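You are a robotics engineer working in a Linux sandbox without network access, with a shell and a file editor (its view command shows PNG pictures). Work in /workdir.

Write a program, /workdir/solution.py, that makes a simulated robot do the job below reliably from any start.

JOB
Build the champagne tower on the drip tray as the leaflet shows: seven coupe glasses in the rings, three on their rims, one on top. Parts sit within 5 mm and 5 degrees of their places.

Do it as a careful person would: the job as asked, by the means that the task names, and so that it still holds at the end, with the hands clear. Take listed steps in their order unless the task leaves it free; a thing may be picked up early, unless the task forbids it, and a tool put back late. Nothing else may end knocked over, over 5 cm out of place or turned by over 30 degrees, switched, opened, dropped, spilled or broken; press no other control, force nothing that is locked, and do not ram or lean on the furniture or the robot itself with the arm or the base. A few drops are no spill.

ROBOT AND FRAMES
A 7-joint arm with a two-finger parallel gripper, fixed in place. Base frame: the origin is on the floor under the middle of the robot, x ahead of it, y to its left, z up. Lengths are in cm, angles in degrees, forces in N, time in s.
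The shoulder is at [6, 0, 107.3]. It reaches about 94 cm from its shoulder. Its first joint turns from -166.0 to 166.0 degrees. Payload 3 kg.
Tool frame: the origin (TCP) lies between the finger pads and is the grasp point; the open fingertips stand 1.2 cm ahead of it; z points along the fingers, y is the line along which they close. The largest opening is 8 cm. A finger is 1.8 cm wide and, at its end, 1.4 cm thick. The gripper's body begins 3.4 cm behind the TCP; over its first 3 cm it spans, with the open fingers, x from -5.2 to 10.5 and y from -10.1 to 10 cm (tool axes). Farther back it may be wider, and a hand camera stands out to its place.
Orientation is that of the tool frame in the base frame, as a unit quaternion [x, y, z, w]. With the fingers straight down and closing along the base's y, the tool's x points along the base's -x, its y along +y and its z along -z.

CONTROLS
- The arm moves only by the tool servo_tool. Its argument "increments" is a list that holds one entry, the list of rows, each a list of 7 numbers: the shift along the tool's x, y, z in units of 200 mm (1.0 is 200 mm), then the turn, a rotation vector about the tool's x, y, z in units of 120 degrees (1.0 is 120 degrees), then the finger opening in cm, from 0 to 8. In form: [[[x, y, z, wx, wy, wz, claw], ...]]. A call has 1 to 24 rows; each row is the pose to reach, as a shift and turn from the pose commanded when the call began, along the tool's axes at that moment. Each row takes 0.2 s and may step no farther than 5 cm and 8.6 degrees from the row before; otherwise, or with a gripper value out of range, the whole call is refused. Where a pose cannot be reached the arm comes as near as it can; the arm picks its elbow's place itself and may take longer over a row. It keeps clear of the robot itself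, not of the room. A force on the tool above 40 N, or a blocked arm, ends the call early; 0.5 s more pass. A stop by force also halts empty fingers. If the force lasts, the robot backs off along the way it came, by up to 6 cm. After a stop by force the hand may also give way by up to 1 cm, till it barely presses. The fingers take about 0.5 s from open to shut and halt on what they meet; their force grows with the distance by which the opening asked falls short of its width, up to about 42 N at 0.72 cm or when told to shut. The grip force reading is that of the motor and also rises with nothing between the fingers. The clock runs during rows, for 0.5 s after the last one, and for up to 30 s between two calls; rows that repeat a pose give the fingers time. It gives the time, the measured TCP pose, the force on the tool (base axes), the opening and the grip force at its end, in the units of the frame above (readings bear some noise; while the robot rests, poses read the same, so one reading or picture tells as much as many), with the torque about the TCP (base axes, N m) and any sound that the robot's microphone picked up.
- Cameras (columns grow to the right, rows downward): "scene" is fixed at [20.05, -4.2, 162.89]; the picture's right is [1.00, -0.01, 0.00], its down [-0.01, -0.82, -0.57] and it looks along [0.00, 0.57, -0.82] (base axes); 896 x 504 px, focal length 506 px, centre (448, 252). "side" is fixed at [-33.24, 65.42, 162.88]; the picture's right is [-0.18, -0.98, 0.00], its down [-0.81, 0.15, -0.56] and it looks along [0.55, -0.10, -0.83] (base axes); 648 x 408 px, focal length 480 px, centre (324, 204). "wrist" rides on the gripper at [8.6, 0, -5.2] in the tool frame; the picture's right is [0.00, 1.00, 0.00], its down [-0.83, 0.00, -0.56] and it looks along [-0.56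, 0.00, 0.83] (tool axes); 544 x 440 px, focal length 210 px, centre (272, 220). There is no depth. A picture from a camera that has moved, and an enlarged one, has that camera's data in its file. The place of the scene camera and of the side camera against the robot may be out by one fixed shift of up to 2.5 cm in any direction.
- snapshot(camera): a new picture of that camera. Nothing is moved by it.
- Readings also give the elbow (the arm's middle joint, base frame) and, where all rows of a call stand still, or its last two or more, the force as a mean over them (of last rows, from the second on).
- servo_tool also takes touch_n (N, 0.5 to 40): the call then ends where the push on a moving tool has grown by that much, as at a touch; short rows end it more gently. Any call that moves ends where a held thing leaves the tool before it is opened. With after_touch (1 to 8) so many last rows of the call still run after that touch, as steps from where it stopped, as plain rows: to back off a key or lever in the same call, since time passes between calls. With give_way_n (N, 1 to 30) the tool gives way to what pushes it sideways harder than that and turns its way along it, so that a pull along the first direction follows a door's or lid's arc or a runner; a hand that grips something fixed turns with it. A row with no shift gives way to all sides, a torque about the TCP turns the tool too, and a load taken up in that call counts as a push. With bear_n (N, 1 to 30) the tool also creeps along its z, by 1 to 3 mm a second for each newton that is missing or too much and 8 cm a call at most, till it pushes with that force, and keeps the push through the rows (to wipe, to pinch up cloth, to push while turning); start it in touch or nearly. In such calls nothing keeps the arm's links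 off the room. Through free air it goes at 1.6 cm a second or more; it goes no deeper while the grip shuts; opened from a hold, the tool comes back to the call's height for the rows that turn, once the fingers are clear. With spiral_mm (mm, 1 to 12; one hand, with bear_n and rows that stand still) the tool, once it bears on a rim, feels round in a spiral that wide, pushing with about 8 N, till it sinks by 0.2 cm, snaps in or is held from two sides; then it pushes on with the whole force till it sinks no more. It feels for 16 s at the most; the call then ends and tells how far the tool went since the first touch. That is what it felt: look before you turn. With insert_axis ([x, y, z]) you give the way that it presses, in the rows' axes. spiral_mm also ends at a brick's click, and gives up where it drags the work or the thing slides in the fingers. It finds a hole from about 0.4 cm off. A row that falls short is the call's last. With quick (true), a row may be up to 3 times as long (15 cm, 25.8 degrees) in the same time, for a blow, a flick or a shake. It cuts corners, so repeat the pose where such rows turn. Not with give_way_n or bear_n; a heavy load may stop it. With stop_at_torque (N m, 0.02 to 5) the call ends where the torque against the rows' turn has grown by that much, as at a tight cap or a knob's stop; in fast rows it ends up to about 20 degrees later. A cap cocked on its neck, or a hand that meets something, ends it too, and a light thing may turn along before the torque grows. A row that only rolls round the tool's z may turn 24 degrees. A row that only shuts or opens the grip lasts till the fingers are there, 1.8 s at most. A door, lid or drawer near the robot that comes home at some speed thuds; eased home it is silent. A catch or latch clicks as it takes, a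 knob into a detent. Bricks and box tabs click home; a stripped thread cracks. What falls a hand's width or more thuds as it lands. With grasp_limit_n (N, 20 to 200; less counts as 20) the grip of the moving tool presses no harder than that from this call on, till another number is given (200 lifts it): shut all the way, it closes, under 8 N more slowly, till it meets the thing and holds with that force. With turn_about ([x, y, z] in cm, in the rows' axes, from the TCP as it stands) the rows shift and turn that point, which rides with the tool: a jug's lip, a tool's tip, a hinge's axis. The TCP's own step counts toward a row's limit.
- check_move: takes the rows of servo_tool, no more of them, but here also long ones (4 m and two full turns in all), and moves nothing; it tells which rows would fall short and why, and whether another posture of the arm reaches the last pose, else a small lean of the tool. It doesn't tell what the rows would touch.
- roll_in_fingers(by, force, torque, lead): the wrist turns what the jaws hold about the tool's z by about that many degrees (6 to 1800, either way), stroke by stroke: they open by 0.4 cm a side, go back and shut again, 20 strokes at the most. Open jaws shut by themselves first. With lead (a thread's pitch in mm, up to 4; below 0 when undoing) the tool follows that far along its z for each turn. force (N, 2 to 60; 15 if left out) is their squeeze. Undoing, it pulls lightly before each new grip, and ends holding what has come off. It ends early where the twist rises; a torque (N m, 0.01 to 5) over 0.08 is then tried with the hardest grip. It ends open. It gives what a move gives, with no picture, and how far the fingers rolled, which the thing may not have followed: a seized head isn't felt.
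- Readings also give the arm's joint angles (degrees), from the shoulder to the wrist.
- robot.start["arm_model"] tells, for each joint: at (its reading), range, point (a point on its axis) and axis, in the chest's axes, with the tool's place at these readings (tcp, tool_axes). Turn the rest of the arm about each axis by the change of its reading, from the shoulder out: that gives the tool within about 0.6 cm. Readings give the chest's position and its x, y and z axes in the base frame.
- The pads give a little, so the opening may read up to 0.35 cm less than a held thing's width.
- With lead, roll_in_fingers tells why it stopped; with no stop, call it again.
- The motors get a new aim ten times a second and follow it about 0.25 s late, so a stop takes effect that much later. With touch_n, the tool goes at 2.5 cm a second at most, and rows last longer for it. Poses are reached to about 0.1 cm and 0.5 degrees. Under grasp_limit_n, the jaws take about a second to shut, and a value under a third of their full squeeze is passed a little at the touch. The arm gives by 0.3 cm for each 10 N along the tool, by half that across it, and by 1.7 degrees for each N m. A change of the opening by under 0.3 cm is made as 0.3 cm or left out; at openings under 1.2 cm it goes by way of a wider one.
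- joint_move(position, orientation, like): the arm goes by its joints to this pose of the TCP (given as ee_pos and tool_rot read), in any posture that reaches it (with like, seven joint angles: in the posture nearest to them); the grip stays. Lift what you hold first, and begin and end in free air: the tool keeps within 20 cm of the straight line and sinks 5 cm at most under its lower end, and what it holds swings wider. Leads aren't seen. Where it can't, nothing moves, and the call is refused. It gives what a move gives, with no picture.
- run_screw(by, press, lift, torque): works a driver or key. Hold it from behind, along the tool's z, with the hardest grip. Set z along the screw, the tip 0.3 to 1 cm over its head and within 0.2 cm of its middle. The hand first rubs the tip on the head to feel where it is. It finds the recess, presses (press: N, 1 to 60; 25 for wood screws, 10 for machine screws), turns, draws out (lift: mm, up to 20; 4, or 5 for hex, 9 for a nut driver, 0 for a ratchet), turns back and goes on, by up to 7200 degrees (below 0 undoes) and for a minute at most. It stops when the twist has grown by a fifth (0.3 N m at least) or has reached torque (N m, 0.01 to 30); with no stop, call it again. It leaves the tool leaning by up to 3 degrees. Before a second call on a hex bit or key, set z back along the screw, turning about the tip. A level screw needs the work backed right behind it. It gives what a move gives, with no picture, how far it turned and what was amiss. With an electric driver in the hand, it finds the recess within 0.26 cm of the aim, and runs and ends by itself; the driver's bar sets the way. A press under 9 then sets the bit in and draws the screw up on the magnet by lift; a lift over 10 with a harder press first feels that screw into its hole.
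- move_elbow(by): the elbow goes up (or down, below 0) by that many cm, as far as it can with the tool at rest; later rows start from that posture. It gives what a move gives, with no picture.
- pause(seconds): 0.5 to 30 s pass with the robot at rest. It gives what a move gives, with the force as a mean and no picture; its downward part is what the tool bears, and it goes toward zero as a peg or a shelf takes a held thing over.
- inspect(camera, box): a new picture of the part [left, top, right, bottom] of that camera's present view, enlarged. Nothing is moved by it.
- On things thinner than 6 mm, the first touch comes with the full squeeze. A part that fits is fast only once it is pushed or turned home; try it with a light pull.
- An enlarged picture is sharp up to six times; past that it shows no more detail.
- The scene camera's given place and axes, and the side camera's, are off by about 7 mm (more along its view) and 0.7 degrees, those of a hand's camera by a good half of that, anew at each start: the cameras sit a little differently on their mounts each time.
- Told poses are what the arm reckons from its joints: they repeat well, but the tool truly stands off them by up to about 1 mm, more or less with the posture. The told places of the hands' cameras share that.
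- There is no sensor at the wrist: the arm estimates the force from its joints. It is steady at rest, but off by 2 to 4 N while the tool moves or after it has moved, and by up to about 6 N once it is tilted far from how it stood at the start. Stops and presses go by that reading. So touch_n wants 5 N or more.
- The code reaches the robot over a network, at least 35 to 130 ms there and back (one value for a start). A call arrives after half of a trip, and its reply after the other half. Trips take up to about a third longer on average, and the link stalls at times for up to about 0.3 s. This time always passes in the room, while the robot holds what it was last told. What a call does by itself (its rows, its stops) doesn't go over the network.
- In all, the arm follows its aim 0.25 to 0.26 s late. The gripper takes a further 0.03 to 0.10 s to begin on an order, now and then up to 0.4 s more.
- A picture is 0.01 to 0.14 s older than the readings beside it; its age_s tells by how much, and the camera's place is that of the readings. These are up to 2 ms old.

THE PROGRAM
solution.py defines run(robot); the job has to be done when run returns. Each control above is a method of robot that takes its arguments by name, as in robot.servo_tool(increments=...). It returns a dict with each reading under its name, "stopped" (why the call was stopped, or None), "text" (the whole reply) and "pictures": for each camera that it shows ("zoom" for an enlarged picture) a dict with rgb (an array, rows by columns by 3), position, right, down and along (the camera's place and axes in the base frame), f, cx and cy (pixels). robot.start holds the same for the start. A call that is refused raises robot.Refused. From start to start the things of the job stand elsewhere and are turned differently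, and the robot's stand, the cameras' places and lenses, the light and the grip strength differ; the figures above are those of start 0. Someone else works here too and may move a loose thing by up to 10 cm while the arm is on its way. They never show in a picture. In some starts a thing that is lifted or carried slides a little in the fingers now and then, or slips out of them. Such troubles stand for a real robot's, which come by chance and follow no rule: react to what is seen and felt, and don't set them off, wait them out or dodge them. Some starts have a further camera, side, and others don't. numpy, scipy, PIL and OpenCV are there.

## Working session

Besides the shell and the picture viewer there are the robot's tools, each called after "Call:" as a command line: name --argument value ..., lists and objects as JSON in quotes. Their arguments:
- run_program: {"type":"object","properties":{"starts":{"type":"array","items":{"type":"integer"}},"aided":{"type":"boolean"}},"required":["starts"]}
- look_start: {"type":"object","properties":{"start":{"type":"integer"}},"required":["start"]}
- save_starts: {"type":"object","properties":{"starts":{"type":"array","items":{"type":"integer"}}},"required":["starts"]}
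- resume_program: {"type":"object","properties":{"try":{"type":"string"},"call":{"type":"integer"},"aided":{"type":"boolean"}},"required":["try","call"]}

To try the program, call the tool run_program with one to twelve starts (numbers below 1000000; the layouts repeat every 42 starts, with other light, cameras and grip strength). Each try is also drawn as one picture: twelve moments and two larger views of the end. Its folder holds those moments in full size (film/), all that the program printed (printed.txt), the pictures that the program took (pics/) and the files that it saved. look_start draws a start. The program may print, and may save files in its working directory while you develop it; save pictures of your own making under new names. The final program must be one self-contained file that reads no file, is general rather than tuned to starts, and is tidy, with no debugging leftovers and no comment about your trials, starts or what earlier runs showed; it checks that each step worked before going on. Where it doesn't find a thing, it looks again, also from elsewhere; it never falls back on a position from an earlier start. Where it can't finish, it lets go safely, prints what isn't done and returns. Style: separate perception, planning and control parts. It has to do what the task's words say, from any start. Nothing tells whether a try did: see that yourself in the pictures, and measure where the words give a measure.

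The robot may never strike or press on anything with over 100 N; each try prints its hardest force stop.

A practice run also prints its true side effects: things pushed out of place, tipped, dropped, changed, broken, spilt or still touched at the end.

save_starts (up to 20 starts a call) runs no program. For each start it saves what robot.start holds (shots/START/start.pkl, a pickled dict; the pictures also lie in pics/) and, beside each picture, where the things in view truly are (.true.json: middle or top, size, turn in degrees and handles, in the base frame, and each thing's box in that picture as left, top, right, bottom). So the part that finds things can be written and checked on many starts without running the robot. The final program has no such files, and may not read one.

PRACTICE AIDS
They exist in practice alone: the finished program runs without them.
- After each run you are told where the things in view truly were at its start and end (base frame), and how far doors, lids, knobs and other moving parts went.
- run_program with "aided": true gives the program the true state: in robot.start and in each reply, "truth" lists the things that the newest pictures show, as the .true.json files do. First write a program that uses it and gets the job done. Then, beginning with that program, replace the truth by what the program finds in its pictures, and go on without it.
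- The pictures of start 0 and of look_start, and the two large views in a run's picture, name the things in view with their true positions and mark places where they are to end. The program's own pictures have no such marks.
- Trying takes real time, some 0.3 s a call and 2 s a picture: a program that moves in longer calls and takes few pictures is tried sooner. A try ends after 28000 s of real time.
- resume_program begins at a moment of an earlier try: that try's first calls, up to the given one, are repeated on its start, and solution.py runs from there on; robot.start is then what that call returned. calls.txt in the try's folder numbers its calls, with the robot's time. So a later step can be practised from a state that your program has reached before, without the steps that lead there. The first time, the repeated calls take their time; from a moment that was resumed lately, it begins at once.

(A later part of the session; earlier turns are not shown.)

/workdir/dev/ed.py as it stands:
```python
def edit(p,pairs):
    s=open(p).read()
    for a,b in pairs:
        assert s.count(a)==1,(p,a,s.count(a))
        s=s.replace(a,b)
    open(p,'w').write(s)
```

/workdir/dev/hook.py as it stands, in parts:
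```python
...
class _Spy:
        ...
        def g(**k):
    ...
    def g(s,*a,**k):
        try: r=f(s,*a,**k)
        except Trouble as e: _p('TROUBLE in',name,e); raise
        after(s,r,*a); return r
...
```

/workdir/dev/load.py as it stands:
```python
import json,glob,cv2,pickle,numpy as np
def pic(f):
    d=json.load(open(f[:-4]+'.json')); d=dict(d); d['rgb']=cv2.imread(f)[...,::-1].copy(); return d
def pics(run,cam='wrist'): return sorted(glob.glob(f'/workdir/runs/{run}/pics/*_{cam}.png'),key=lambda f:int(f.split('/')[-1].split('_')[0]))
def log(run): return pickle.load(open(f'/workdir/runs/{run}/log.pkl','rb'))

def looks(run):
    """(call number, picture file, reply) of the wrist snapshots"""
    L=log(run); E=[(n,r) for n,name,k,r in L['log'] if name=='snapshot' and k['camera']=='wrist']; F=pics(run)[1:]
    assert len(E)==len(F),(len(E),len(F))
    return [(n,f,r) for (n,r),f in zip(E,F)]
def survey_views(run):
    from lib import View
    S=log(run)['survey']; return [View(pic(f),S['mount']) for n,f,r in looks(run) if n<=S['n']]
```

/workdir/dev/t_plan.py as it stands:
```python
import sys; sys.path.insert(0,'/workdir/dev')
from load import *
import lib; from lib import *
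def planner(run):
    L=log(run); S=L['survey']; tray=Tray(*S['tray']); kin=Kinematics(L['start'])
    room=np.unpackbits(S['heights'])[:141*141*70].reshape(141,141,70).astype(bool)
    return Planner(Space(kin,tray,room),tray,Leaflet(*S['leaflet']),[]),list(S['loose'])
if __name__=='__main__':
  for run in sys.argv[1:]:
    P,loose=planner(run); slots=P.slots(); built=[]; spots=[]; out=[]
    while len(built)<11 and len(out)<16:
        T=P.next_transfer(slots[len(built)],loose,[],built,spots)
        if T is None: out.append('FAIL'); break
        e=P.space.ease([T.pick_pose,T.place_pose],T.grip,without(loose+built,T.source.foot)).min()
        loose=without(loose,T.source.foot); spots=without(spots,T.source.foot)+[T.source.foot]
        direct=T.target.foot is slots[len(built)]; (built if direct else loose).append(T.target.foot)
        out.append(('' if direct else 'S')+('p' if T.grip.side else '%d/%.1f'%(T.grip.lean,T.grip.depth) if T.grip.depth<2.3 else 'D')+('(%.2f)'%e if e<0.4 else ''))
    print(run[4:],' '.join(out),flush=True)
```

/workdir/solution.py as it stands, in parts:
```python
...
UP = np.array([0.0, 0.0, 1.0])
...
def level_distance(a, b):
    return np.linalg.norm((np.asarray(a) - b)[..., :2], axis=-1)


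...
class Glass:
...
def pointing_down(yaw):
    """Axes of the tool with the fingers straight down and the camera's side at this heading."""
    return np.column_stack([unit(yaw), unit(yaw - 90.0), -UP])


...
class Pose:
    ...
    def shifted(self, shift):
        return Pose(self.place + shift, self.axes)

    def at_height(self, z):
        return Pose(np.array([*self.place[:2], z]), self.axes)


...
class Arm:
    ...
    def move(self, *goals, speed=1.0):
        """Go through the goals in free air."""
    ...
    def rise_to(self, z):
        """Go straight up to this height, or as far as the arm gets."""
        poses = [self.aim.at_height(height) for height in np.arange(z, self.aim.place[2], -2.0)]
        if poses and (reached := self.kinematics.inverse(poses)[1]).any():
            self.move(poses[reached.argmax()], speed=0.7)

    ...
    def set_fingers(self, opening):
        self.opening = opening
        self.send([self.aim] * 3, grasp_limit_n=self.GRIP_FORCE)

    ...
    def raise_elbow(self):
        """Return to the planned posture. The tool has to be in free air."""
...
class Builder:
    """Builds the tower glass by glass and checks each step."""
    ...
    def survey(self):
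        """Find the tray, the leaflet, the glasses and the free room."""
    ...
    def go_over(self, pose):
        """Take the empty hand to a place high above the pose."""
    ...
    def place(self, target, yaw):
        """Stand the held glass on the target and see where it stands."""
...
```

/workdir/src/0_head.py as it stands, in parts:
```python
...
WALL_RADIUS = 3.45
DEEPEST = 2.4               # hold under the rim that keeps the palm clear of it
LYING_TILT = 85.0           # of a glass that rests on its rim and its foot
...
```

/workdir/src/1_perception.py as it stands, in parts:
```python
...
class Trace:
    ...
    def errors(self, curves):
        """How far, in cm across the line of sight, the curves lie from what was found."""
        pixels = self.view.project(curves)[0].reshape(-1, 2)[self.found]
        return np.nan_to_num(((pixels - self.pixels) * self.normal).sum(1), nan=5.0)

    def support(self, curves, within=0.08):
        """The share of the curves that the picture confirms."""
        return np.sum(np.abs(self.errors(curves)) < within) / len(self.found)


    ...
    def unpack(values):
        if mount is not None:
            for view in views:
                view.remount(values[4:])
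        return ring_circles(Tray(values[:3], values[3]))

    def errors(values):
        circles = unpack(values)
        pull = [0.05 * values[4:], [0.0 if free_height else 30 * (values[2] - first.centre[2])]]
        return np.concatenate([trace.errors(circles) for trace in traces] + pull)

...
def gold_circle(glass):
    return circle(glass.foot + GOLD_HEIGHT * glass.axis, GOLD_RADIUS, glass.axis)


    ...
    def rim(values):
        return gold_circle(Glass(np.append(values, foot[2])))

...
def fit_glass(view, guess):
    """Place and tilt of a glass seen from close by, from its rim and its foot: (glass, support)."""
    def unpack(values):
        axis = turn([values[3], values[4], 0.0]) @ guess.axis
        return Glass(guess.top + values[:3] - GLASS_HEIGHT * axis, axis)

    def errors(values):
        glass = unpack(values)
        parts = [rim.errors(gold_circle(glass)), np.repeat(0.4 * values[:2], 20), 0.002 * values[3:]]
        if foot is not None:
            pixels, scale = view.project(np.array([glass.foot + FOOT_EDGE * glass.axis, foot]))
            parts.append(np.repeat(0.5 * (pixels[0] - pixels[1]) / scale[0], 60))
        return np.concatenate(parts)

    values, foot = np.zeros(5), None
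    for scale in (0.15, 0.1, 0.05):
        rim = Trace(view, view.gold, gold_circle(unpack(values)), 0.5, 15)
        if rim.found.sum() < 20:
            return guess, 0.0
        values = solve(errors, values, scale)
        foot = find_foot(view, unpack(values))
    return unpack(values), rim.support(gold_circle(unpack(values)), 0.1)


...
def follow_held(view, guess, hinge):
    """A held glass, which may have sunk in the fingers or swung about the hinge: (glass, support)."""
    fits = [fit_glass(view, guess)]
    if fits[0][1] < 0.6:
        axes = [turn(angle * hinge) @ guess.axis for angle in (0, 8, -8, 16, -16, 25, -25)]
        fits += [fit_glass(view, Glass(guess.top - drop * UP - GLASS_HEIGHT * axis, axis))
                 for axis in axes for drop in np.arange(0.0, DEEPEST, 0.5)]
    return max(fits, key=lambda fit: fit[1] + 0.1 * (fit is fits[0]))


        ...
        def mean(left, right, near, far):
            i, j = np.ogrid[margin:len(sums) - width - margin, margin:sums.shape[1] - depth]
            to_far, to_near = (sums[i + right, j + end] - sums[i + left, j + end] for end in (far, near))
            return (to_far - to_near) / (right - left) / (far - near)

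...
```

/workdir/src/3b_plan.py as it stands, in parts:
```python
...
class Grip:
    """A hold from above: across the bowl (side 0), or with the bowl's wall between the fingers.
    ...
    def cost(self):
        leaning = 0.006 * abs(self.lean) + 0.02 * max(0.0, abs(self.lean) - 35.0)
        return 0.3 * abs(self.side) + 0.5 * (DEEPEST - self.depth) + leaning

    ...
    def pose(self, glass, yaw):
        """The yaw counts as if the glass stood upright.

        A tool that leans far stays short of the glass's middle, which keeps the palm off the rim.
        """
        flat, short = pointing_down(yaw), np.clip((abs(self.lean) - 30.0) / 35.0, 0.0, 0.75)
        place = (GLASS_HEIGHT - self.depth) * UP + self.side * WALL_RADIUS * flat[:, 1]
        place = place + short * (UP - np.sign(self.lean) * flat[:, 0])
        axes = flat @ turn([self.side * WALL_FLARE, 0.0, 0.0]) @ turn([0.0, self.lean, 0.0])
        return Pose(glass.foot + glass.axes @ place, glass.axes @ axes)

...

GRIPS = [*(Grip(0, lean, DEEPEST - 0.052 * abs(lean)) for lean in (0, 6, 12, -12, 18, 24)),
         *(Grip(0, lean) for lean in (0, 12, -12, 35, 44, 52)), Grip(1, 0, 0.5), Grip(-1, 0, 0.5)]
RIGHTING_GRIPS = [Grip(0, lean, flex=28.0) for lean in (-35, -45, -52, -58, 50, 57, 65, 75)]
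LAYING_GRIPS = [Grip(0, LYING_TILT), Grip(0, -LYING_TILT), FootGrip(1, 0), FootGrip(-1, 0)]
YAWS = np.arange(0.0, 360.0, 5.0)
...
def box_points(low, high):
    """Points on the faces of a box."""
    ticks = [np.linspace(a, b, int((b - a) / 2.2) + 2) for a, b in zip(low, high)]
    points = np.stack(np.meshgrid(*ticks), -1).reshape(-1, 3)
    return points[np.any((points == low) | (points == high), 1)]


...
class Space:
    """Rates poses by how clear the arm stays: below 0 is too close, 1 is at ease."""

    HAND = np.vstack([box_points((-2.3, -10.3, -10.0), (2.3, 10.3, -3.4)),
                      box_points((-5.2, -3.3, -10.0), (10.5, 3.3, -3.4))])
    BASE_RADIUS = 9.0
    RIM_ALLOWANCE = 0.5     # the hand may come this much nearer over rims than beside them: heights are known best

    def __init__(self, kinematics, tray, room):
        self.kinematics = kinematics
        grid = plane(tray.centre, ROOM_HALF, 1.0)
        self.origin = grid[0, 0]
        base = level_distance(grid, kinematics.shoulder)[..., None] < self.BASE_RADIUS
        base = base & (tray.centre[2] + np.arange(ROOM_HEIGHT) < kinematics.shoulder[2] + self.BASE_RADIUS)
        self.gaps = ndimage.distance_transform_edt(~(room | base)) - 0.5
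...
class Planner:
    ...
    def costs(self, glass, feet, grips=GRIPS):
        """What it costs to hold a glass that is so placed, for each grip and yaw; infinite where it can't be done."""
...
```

View /tmp/v.png

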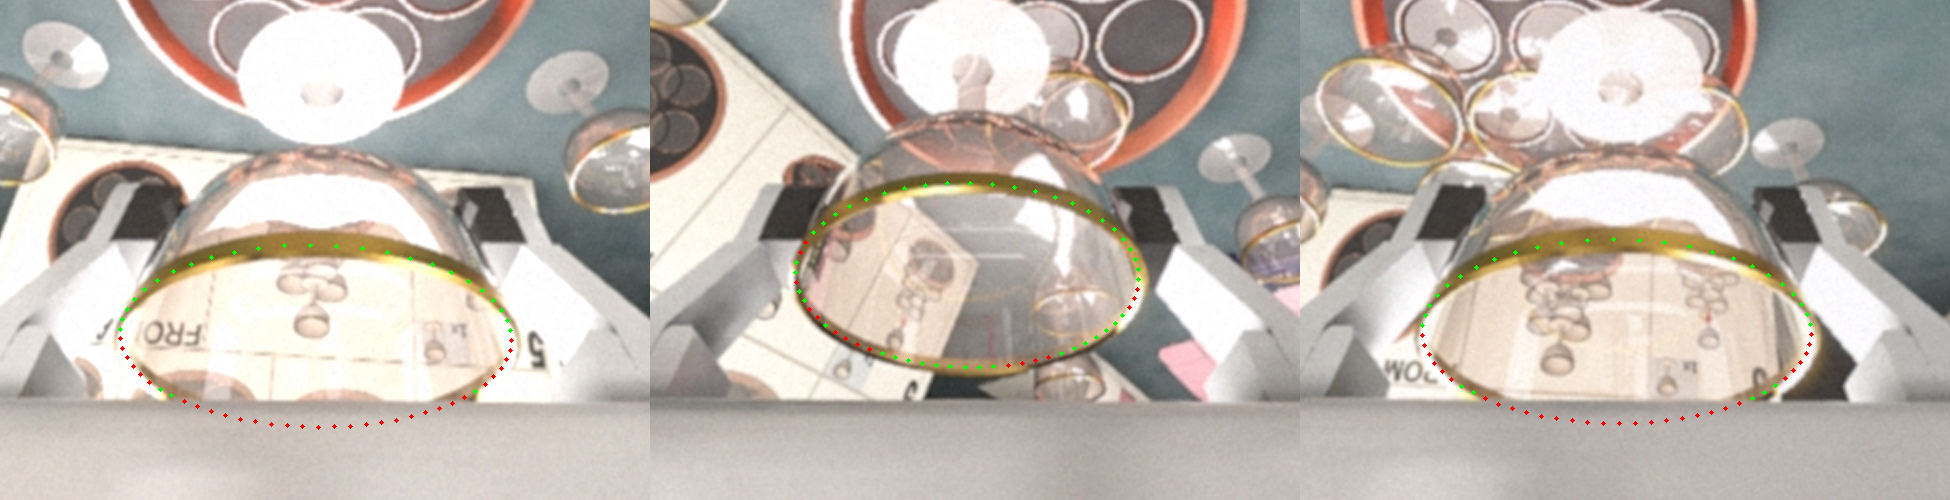

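```bash
cd /workdir; cat > /tmp/e.py <<'E'
import sys; sys.path.insert(0,'/workdir/dev')
from ed import edit
edit('src/1_perception.py',[
('''    def support(self, curves, within=0.08):
        """The share of the curves that the picture confirms."""
        return np.sum(np.abs(self.errors(curves)) < within) / len(self.found)
''','''    def support(self, curves, within=0.08, part=slice(None)):
        """The share of the curves, or of a part of their points, that the picture confirms."""
        confirmed = self.found.copy()
        confirmed[self.found] = np.abs(self.errors(curves)) < within
        return confirmed[part].mean()
'''),
('''    """Place and tilt of a glass seen from close by, from its rim and its foot: (glass, support)."""
''','''    """Place and tilt of a glass seen from close by, from its rim and its foot: (glass, support).

    The far third of the rim does not count for the support, since the palm may hide it.
    """
'''),
('''    return unpack(values), rim.support(gold_circle(unpack(values)), 0.1)
''','''    points = gold_circle(unpack(values))
    near = np.argsort(np.linalg.norm(points - view.place, axis=1))[:2 * len(points) // 3]
    return unpack(values), rim.support(points, 0.1, near)
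'''),
])
edit('src/3b_plan.py',[
("box_points((-5.2, -3.3, -10.0), (10.5, 3.3, -3.4))","box_points((-5.2, -3.3, -10.0), (10.5, 3.3, -4.2))"),
('''        """The yaw counts as if the glass stood upright.

        A tool that leans far stays short of the glass's middle, which keeps the palm off the rim.
        """
        flat, short = pointing_down(yaw), np.clip((abs(self.lean) - 30.0) / 35.0, 0.0, 0.75)
''','''        """The yaw counts as if the glass stood upright.

        A tool that leans far stays short of the glass's middle, which keeps the palm off the rim.
        """
        flat, short = pointing_down(yaw), np.clip((abs(self.lean) - 36.0) / 29.0, 0.0, 0.75)
'''),
])
E
python /tmp/e.py; cat > dev/exp_grip.py <<'E'

# ======== experiment: how secure are different holds ========
def run(robot):
    np.set_printoptions(precision=2,suppress=True,linewidth=200)
    b=Builder(robot); b.survey(); arm=b.arm; P=b.planner; out=open('grip.txt','w'); n=0; G=[Grip(0,l,d) for l,d in VAR]
    def glasses(): return [t for t in arm.reading['truth'] if t['name']=='coupe glass']
    def near(p): return min(glasses(),key=lambda t:np.linalg.norm(np.array(t['centre'])-p))
    order=sorted(b.loose,key=lambda f:P.costs(Glass(f),b.feet,G).max(0).min())
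    for foot in order[:9]:
        c=P.costs(Glass(foot),b.feet,G).max(0)
        if np.isinf(c.min()): continue
        yaw=YAWS[c.argmin()]; f0=foot
        try: b.go_over(G[0].pose(Glass(foot),yaw).shifted(7*UP)); arm.move(G[0].pose(Glass(foot),yaw).shifted(7*UP))
        except Trouble: continue
        while n<N:
            t=near(foot+4.4*UP)
            if t['tilt']>6 or level_distance(t['centre'],f0)>4: break
            foot=np.array([*t['centre'][:2],foot[2]]); g=G[n//2%len(G)]; name='%d/%.2f'%(g.lean,g.depth); n+=1
            pose=g.pose(Glass(foot),yaw)
            try:
                if n%2: arm.move(arm.aim.at_height(pose.place[2]+7),pose.shifted(7*UP),speed=0.7); arm.raise_elbow()
                arm.move(pose,speed=0.4); f=arm.reading['wrist_force'][2]; arm.set_fingers(6.); w=arm.width; F=arm.reading['grasp_force']
                arm.move(pose.shifted(13*UP),speed=0.5); t=near(foot+17*UP); d=np.array(t['centre'])-foot-17.4*UP
                print(n,name,'SLID' if d[2]<-0.3 or t['tilt']>3 else 'ok',w,F,d@pointing_down(yaw)*[1,1,-1],t['tilt'],f,arm.width,file=out,flush=True)
                arm.move(pose.shifted(-min(d[2],0)*UP),speed=0.4)
            except Slip:
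                z=arm.pose.place[2]-pose.place[2]; arm.set_fingers(8.); t=near(foot+4.4*UP)
                print(n,name,'OUT at %.1f'%z,np.array(t['centre'])-foot-4.4*UP,t['tilt'],file=out,flush=True); continue
            except Trouble as e: print(n,name,'trouble',e,file=out,flush=True); arm.set_fingers(8.); break
            arm.set_fingers(8.)
        arm.rise_to(foot[2]+30)
        if n>=N: break
E
./build.sh final && (echo "N=150; VAR=[(0,2.65),(12,2.5),(18,2.25),(24,2.0),(35,1.45)]"; cat dev/exp_grip.py) >> solution.py
```

```text
1716 solution.py
```

Call:
run_program --starts '[62,80]' --aided true

```text
start 62: the program ran to its end; ended at 1633 s after 840 calls; force stops 4, the hardest at 56 N; side effects: coupe broken; picture: runs/032_start62/film.png
truly, at the start (base frame, cm): drip tray middle [57.5, 16.5, 74.9], turned -90.0 degrees; coupe glass middle [57.6, 36.6, 78.4], turned -94.0 degrees; coupe glass middle [58.2, -3.4, 78.4], turned -90.0 degrees; coupe glass middle [38.0, 41.9, 78.4], turned -133.0 degrees; coupe glass middle [37.0, 6.0, 78.4], turned -130.0 degrees; coupe glass middle [67.0, 33.9, 78.4], turned -90.0 degrees; coupe glass middle [67.3, -4.2, 78.4], turned -93.0 degrees; coupe glass middle [48.6, 44.4, 78.4], turned -94.0 degrees; coupe glass middle [43.7, -11.0, 78.4], turned -31.0 degrees; coupe glass middle [76.7, 39.2, 78.4], turned -88.0 degrees; coupe glass middle [67.5, -15.0, 78.4], turned 80.0 degrees; coupe glass middle [38.2, 22.8, 78.4], turned 164.0 degrees; round balloon middle [55.0, -20.9, 85.2], turned -88.0 degrees; heart balloon middle [45.0, -31.4, 84.5], turned -102.0 degrees; star balloon middle [67.2, -27.0, 88.6], turned -95.0 degrees; tower leaflet middle [85.1, 5.3, 87.3], turned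 -89.0 degrees
truly, at the end (base frame, cm): drip tray middle [57.5, 16.5, 74.9], turned -90.0 degrees; coupe glass middle [60.5, 34.3, 78.4], turned -106.0 degrees; coupe glass middle [59.3, -9.5, 78.4], turned -83.0 degrees; coupe glass middle [-917.7, 323.2, -6001.4], turned -17.0 degrees; coupe glass middle [37.0, 6.0, 78.4], turned -130.0 degrees; coupe glass middle [68.9, 28.4, 77.3], turned -120.0 degrees; coupe glass middle [69.2, -8.2, 78.4], turned -96.0 degrees; coupe glass middle [49.2, 42.2, 77.3], turned -51.0 degrees; coupe glass middle [45.6, -16.5, 77.3], turned -77.0 degrees; coupe glass middle [76.7, 39.2, 78.4], turned -88.0 degrees; coupe glass middle [42.4, 21.2, 78.4], turned 164.0 degrees; truffle pack middle [53.0, 53.0, 74.9], turned -4.0 degrees; pink favor box inner wall middle [54.5, 63.3, 74.1], turned to -0.0 degrees (shut 90.0, open 0.0); pink favor box wall top middle [54.5, 66.4, 74.1], turned to -0.0 degrees (shut 90.0, open 0.0); tower leaflet middle [85.1, 5.3, 87.3], turned -89.0 degrees
truly, parts that move: pink favor box inner wall turns from 90 (shut) to 0 (open) degrees: -0 at the start, -0 to -0 on the way, -0 at the end; pink favor box right front ear turns from 90 (shut) to 0 (open) degrees: -0 at the start, -0 to -0 on the way, -0 at the end; pink favor box wall top turns from 90 (shut) to 0 (open) degrees: -0 at the start, -0 to -0 on the way, -0 at the end; pink favor box front wall turns from 90 (shut) to 0 (open) degrees: -0 at the start, -0 to -0 on the way, -0 at the end; pink favor box left front ear turns from 90 (shut) to 0 (open) degrees: -0 at the start, -0 to -0 on the way, -0 at the end

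start 80: the program ran to its end; ended at 1518 s after 811 calls; force stops 3, the hardest at 70 N; side effects: coupe broken; picture: runs/032_start80/film.png
truly, at the start (base frame, cm): drip tray middle [62.5, 16.5, 74.9], turned -90.0 degrees; coupe glass middle [43.9, 47.1, 78.4], turned 170.0 degrees; coupe glass middle [61.5, -5.5, 78.4], turned -95.0 degrees; coupe glass middle [43.8, 8.9, 78.4], turned 85.0 degrees; coupe glass middle [50.0, -1.0, 78.4], turned -88.0 degrees; coupe glass middle [70.8, 35.5, 78.4], turned -100.0 degrees; coupe glass middle [72.1, -1.6, 78.4], turned -83.0 degrees; coupe glass middle [54.4, 36.3, 78.4], turned 61.0 degrees; coupe glass middle [51.5, -15.8, 78.4], turned -85.0 degrees; coupe glass middle [78.4, 48.8, 78.4], turned 24.0 degrees; coupe glass middle [72.3, -12.9, 78.4], turned -101.0 degrees; coupe glass middle [43.2, 30.0, 78.4], turned 9.0 degrees; truffle pack middle [58.0, 53.0, 74.9], turned -4.0 degrees
truly, at the end (base frame, cm): drip tray middle [62.5, 16.5, 74.9], turned -90.0 degrees; coupe glass middle [46.8, 44.4, 78.4], turned 175.0 degrees; coupe glass middle [61.0, -4.7, 77.3], turned -59.0 degrees; coupe glass middle [43.8, 8.1, 78.4], turned 31.0 degrees; coupe glass middle [49.3, -0.4, 77.3], turned -153.0 degrees; coupe glass middle [65.3, 33.6, 77.2], turned -76.0 degrees; coupe glass middle [75.8, -0.9, 77.3], turned 14.0 degrees; coupe glass middle [54.5, 34.6, 77.3], turned 74.0 degrees; coupe glass middle [51.5, -15.8, 78.4], turned -85.0 degrees; coupe glass middle [78.4, 48.8, 78.4], turned 24.0 degrees; coupe glass middle [74.6, -11.4, 77.2], turned -99.0 degrees; coupe glass middle [-911.9, 1119.7, -6003.9], turned 171.0 degrees; star balloon middle [72.2, -27.0,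 88.6], turned -95.0 degrees; round balloon middle [60.0, -20.9, 85.2], turned -88.0 degrees; heart balloon middle [50.0, -31.4, 84.5], turned -102.0 degrees; tower leaflet middle [90.2, 15.3, 87.3], turned -91.0 degrees
truly, parts that move: pink favor box inner wall turns from 90 (shut) to 0 (open) degrees: -0 at the start, -0 to -0 on the way, -0 at the end; pink favor box right front ear turns from 90 (shut) to 0 (open) degrees: -0 at the start, -0 to -0 on the way, -0 at the end; pink favor box wall top turns from 90 (shut) to 0 (open) degrees: -0 at the start, -0 to -0 on the way, -0 at the end; pink favor box front wall turns from 90 (shut) to 0 (open) degrees: -0 at the start, -0 to -0 on the way, -0 at the end; pink favor box left front ear turns from 90 (shut) to 0 (open) degrees: -0 at the start, -0 to -0 on the way, -0 at the end
```

```bash
cd /workdir; for s in 62 80; do echo == $s; wc -l runs/032_start$s/grip.txt; awk '{print $2, $3}' runs/032_start$s/grip.txt | sort | uniq -c; head -12 runs/032_start$s/grip.txt; grep -v ' ok' runs/032_start$s/grip.txt | cut -c1-120; done
```

```text
== 62
135 runs/032_start62/grip.txt
      1 0/2.65 OUT
      9 0/2.65 SLID
     18 0/2.65 ok
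      7 12/2.50 SLID
     19 12/2.50 ok
      3 12/2.50 trouble
      3 18/2.25 SLID
     23 18/2.25 ok
     26 24/2.00 ok
      2 35/1.45 OUT
     24 35/1.45 ok
1 0/2.65 ok 6.9 18.0 [ 0.    0.   -0.13] 0 0.8 6.9
2 0/2.65 ok 6.09 1.7 [-0.1   0.02  0.27] 1 0.7 6.06
3 12/2.50 ok 6.9 18.9 [0.   0.   0.07] 0 1.5 6.9
4 12/2.50 ok 6.87 18.7 [-0.1   0.02  0.07] 0 -0.9 6.87
5 18/2.25 ok 6.93 19.1 [-0.1   0.02 -0.03] 0 0.2 6.93
6 18/2.25 SLID 6.93 18.5 [ 0.06 -0.21 -2.23] 3 0.8 7.02
7 24/2.00 ok 6.81 16.1 [-0.1   0.02 -0.03] 0 1.3 6.81
8 24/2.00 ok 6.84 17.1 [ 0.    0.   -0.03] 0 0.5 6.84
9 35/1.45 ok 6.93 18.8 [0.   0.   0.07] 0 0.8 6.93
10 35/1.45 ok 6.93 17.9 [-0.1   0.02  0.07] 0 0.7 6.93
11 0/2.65 ok 6.72 19.6 [ 0.    0.   -0.03] 0 1.3 6.72
12 0/2.65 ok 6.72 19.9 [-0.1   0.02  0.07] 1 0.6 6.72
6 18/2.25 SLID 6.93 18.5 [ 0.06 -0.21 -2.23] 3 0.8 7.02
21 0/2.65 SLID 6.21 3.8 [-0.05 -0.3   0.17] 4 0.6 6.18
22 0/2.65 OUT at 0.0 [ 0.9  -0.2   0.07] 2
23 12/2.50 SLID 6.36 19.6 [-0.29 -1.07  0.07] 19 26.1 6.36
23 12/2.50 trouble the arm stopped on its way (stopped in row 10: the force on the tool passed its limit at 40 N (the re
29 35/1.45 OUT at 6.7 [ 0.6  -1.2  -0.03] 0
30 35/1.45 OUT at 8.3 [10.    3.7  -0.03] 0
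31 0/2.65 SLID 6.27 5.2 [-0.04 -0.5   0.37] 5 -0.4 6.24
32 0/2.65 SLID 6.24 4.8 [-0.04 -0.5   0.27] 6 -1.4 6.24
33 12/2.50 SLID 6.18 3.9 [  5.28  -0.46 -14.13] 85 28.9 6.0
42 0/2.65 SLID 6.24 5.0 [ 0.07 -0.63  0.37] 6 0.5 6.24
43 12/2.50 trouble the arm stopped on its way (stopped in row 7: the force on the tool passed its limit at 40 N (the rea
52 0/2.65 SLID 6.24 5.0 [-0.09 -0.35  0.17] 4 -0.9 6.24
53 12/2.50 SLID 6.03 1.1 [ -0.69  -3.66 -13.03] 0 10.9 6.0
54 12/2.50 SLID 6.93 17.8 [-0.1  -0.2  -1.73] 1 0.4 7.17
61 0/2.65 SLID 6.24 4.4 [ 0.1  -0.5   0.27] 5 0.0 6.24
93 12/2.50 SLID 6.72 20.1 [ 0.3  -0.1  -1.83] 7 0.9 7.02
101 0/2.65 SLID 6.18 3.7 [ 0.1  -0.4   0.27] 5 0.6 6.18
111 0/2.65 SLID 6.18 3.5 [-0.   -0.4   0.17] 4 0.5 6.18
115 18/2.25 SLID 6.96 18.6 [-0.1  -0.1  -1.73] 1 -0.3 7.17
121 0/2.65 SLID 6.15 3.3 [ 0.   -0.5   0.27] 6 0.3 6.15
123 12/2.50 SLID 6.72 20.0 [ 0.2   0.   -1.53] 8 0.6 6.96
125 18/2.25 SLID 6.81 16.0 [ 1.   -0.1  -2.43] 14 0.6 6.96
133 12/2.50 SLID 6.0 0.0 [ -0.4    3.1  -13.03] 0 10.5 6.0
134 12/2.50 trouble the arm stopped on its way (stopped in row 8: the force on the tool passed its limit at 46 N (the re
== 80
133 runs/032_start80/grip.txt
     10 0/2.65 OUT
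      6 0/2.65 SLID
     12 0/2.65 ok
      4 12/2.50 SLID
     18 12/2.50 ok
      5 12/2.50 trouble
      4 18/2.25 SLID
     22 18/2.25 ok
      1 24/2.00 SLID
     25 24/2.00 ok
      1 35/1.45 SLID
     25 35/1.45 ok
1 0/2.65 OUT at -0.1 [ 0.2  -0.2   0.03] 0
2 0/2.65 ok 5.95 0.6 [ 0.04 -0.14  0.43] 1 -0.4 5.97
3 12/2.50 trouble the arm stopped on its way (stopped in row 6: the force on the tool passed its limit at 47 N (the readings are from after the stop); the commanded pose is now the measured one)
4 12/2.50 ok 6.78 21.1 [ 0.    0.   -0.07] 0 0.1 6.78
5 18/2.25 ok 6.8 20.9 [0.   0.   0.03] 0 -0.9 6.8
6 18/2.25 ok 6.8 19.6 [-0.1   0.02  0.03] 0 -0.2 6.8
7 24/2.00 ok 6.8 19.1 [0.   0.   0.03] 1 0.0 6.8
8 24/2.00 ok 6.8 19.3 [-0.02 -0.1   0.13] 0 -0.6 6.8
9 35/1.45 ok 6.92 19.6 [-0.02 -0.1   0.03] 0 1.1 6.92
10 35/1.45 ok 6.9 19.0 [0.   0.   0.13] 0 0.4 6.9
11 0/2.65 ok 5.97 0.4 [ 0.1  -0.02  0.33] 0 0.2 5.97
12 0/2.65 OUT at 0.0 [-1.1   0.1   0.23] 3
1 0/2.65 OUT at -0.1 [ 0.2  -0.2   0.03] 0
3 12/2.50 trouble the arm stopped on its way (stopped in row 6: the force on the tool passed its limit at 47 N (the read
12 0/2.65 OUT at 0.0 [-1.1   0.1   0.23] 3
13 12/2.50 trouble the arm stopped on its way (out of reach)
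34 12/2.50 SLID 6.72 19.4 [ 0.33 -0.14 -0.97] 9 -0.6 6.9
41 0/2.65 OUT at -0.1 [ 0.   -0.1   0.03] 0
46 18/2.25 SLID 6.78 19.3 [ 0.82 -0.06 -1.07] 14 -1.5 6.95
51 0/2.65 OUT at -0.0 [-0.6   0.2   0.03] 0
57 24/2.00 SLID 7.03 18.6 [-0.03 -0.09 -0.87] 0 0.3 7.17
61 0/2.65 SLID 6.12 18.4 [ 0.2  -0.61  0.43] 7 -0.6 6.12
63 12/2.50 SLID 6.0 0.1 [ -8.13  -9.17 -14.07] 85 -1.1 6.0
71 0/2.65 OUT at -0.0 [-0.5   0.9   0.13] 3
72 0/2.65 SLID 5.97 30.9 [0.11 0.57 0.43] 7 -0.3 5.97
73 12/2.50 trouble the arm stopped on its way (stopped in row 6: the force on the tool passed its limit at 70 N (the rea
81 0/2.65 SLID 6.12 19.2 [0.13 0.66 0.53] 7 -0.7 6.12
82 0/2.65 SLID 6.08 19.0 [0.26 0.59 0.43] 8 -1.9 6.08
83 12/2.50 SLID 6.0 0.1 [  0.13   3.76 -14.17] 86 0.0 6.0
91 0/2.65 SLID 6.15 19.2 [-0.35  0.61  0.43] 7 -0.7 6.15
92 0/2.65 OUT at 0.0 [-1.   -0.3   0.13] 3
93 12/2.50 trouble the arm stopped on its way (out of reach)
96 18/2.25 SLID 6.9 20.9 [-0.05  0.09 -1.07] 2 -1.8 7.0
101 0/2.65 OUT at -0.1 [ 0.6  -0.9   0.13] 3
102 0/2.65 OUT at -0.1 [ 0.5  -1.1   0.13] 3
103 12/2.50 trouble the arm stopped on its way (out of reach)
106 18/2.25 SLID 6.97 19.4 [ 0.08 -0.06 -0.87] 1 -0.7 7.15
109 35/1.45 SLID 7.15 18.9 [-0.08  0.06 -2.27] 1 -0.3 7.2
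121 0/2.65 OUT at -0.1 [0.2  0.   0.03] 0
126 18/2.25 SLID 6.95 19.3 [ 0.15 -0.13 -1.07] 1 -0.5 7.1
131 0/2.65 SLID 6.03 32.7 [-0.19  0.55  0.53] 7 -1.2 6.03
132 0/2.65 OUT at -0.1 [-0.8   0.8   0.13] 3
133 12/2.50 SLID 6.15 0.0 [ -1.93  -1.52 -14.17] 86 0.3 6.15
```

```bash
cd /workdir; grep -h -m1 "\] tray \[" runs/01[4-9]*/dev.txt runs/02*/dev.txt runs/030*/dev.txt | sed 's/.*tray \[//; s/\].*//' | awk '{print $3}' | sort -n | tr '\n' ' '; cat > /tmp/t.py <<'E'
import sys,glob; sys.path.insert(0,'/workdir/dev')
from load import *
from lib import *
D=[]
for d in sorted(glob.glob('/workdir/runs/0*')):
    run=d.split('/')[-1]
    if run[:3] not in('014','017','026','027','030'): continue
    L=log(run)['log']; z=log(run)['survey']['tray'][0][2]
    for i,(n,name,k,r) in enumerate(L):
        if name=='servo_tool' and 'grasp_limit_n' in k and k['increments'][0][0][6]==6.0:
            lean=np.degrees(np.arccos(-Rotation.from_quat(r['tool_rot']).as_matrix()[2,2]))
            if lean<3 and 81<r['ee_pos'][2]<82.4: D.append((82.0-r['ee_pos'][2],z-r['ee_pos'][2]+8))
D=np.array(D); print(len(D),np.percentile(D,[0,1,10,50,90,99,100],axis=0).round(2).T)
E
python /tmp/t.py
```

```text
73.78 73.94 73.94 73.95 73.96 73.98 73.98 73.98 73.99 73.99 73.99 73.99 73.99 73.99 74. 74. 74.01 74.01 74.02 74.02 74.02 74.02 74.02 74.02 74.03 74.03 74.03 74.04 74.04 74.04 74.05 74.05 74.05 74.05 74.06 74.06 74.06 74.07 74.07 74.08 74.08 74.08 74.09 74.09 74.1 74.12 74.12 74.13 74.13 74.13 74.3 278 [[-0.34 -0.3  -0.14 -0.05  0.04  0.23  0.27]
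 [-0.08 -0.07 -0.04 -0.    0.04  0.07  0.09]]/tmp/t.py:11: RuntimeWarning: invalid value encountered in arccos
  lean=np.degrees(np.arccos(-Rotation.from_quat(r['tool_rot']).as_matrix()[2,2]))
```

```bash
cd /workdir; grep -m1 "\] tray \[" runs/01[4-9]*/dev.txt runs/02*/dev.txt | grep "73.78\]\|74.3 *\]" | cut -c1-200; for r in $(grep -m1 "\] tray \[" runs/01[4-9]*/dev.txt runs/02*/dev.txt | grep "73.78\]\|74.3 *\]" | cut -d: -f1); do grep "touch" $r | awk '{printf "%s ",$4}'; echo; grep "held" $r | sed 's/.*err//' | head -6;  done
```

```text
runs/014_start32/dev.txt:[77] tray [47.65 11.5  74.3 ] 30.4 mount [ 0.14  0.09 -0.33 -0.06  0.22 -0.39] leaflet [66.55 11.   74.3 ] 0.0 11 loose 0 built
runs/017_start49/dev.txt:[67] tray [32.43 55.89 73.78] 14.8 mount [-0.01 -0.59 -0.24  0.23 -0.42 -0.1 ] leaflet [45.44 68.9  73.78] 45.0 11 loose 0 built
0.05 -0.05 0.06 0.01 -0.06 -0.00 -0.04 -0.06 -0.06 -0.04 -0.03 
 [0.2  0.05 0.36] tilt 0 w 7.22
 [0.23 0.11 0.35] tilt 0 w 7.22
 [0.14 0.01 0.21] tilt 0 w 7.14
 [ 0.14 -0.01  0.19] tilt 0 w 7.14
 [ 0.05 -0.1   0.36] tilt 0 w 7.18
 [ 0.16 -0.08  0.29] tilt 0 w 7.18
0.01 -0.00 0.03 -0.02 -0.04 -0.07 -0.04 0.02 -0.04 -0.04 0.00 -0.06 
 [ 0.   -0.08 -0.2 ] tilt 1 w 7.06
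 [ 0.06 -0.18 -0.25] tilt 1 w 7.06
 [ 0.05  0.04 -0.28] tilt 1 w 0.42
 [ 0.    0.07 -0.24] tilt 1 w 0.42
 [-0.24 -0.08 -0.33] tilt 0 w 7.06
 [-0.15 -0.07 -0.21] tilt 0 w 7.06
```

```bash
cd /workdir; cat > /tmp/e.py <<'E'
import sys; sys.path.insert(0,'/workdir/dev')
from ed import edit
edit('src/0_head.py',[("DEEPEST = 2.4               # hold under the rim that keeps the palm clear of it","DEEPEST = 2.2               # hold under the rim; lower down, the bowl is too steep for the pads")])
edit('src/1_perception.py',[("np.arange(0.0, DEEPEST, 0.5)","np.arange(0.0, DEEPEST + 0.5, 0.5)")])
edit('src/3b_plan.py',[
('''GRIPS = [*(Grip(0, lean, DEEPEST - 0.052 * abs(lean)) for lean in (0, 6, 12, -12, 18, 24)),
         *(Grip(0, lean) for lean in (0, 12, -12, 35, 44, 52)), Grip(1, 0, 0.5), Grip(-1, 0, 0.5)]
''','''GRIPS = [*(Grip(0, lean, DEEPEST) for lean in (0, 9, 18, -12)), Grip(0, 26, 1.9), Grip(0, 35, 1.45),
         *(Grip(0, lean) for lean in (0, 12, -12, 24, 35, 44, 52)), Grip(1, 0, 0.5), Grip(-1, 0, 0.5)]
'''),
("RIM_ALLOWANCE = 0.5 ","RIM_ALLOWANCE = 0.3 "),
("0.5 * (DEEPEST - self.depth)","0.7 * (DEEPEST - self.depth)"),
])
edit('dev/t_plan.py',[("if T.grip.depth<2.3 else 'D')","if T.grip.depth<2.15 else 'D%s'%(T.grip.lean or ''))")])
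E
python /tmp/e.py; ./build.sh; (cat dev/layouts.txt | OMP_NUM_THREADS=1 timeout 570 xargs -P2 -n3 python dev/t_plan.py)
```

```text
1797 solution.py
start47 D D D D D D p D D D D-12
start43 26/1.9 D D D D D p D D D D
start44 D18 D9 D D D D p D D D D
start6 D-12 p 26/1.9 D D D p D D D D
start3 D9 D 35/0.8(0.04) D D D p D D D-12 D9
start49 D18(0.23) 26/1.9(0.10) D D D D p D D D D-12
start50 24/0.8(0.14) D D D D D p D D D D-12
start53 D18 D-12 D D D D p D D D D
start9 D9 D9(0.36) D9(0.30) 26/1.9 D D p D D D D
start54 D18 D18 D D D D p D D D D
start52 D18 D D D D D p D D D D
start55 D-12 D D D D D p D D D D
start56 D-12 D(0.37) D(0.19) D D D p D D D D
start59 D-12 D D D D D p D D D D
start15 D18 D18 35/1.4(0.39) D D D p D D D D
start60 D18 26/1.9 D D D D p D D D D
start58 D9 p(0.36) D D D D p D D D D18
start61 D18 D(0.22) D D D D p D D D D-12
start64 D9(0.39) 26/1.9 D D D D p D D D D
start67 D18 D(0.33) D D D D p D D D D9
start65 D18 D18(0.21) 26/1.9 D D D p D D D D
start68 D18(0.40) D-12(0.35) D D D D p D D D D
start24 D18 D18 D D D D p D D D D
start27 44/0.8(0.27) D D D D D p D D D D
start70 D18 D-12(0.14) D18(0.15) D D D p D D D D9
start73 D-12 D D D D D p D D D D
start71 D9 D 26/1.9(0.14) D D D p D D D D
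start32 26/1.9 D(0.28) 35/1.4 D D D p D D D D
start72 D-12 D18 D D D D p D D D D-12
start75 35/1.4(0.31) D D D D D p D D D-12 D9
start76 D-12 D D18 D D D p D D D D-12
start37 D(0.39) 26/1.9(0.29) D18(0.37) D D D p D D D D9
start77 D D-12(0.31) -12/0.8(0.27) D D D p D D D D
start80 D-12 D(0.34) 26/1.9(0.37) D D D p D D D D
start78 D9 D-12 D(0.38) D D D p D D D D
start81 D9 D9 D D D D p D D D D-12
```

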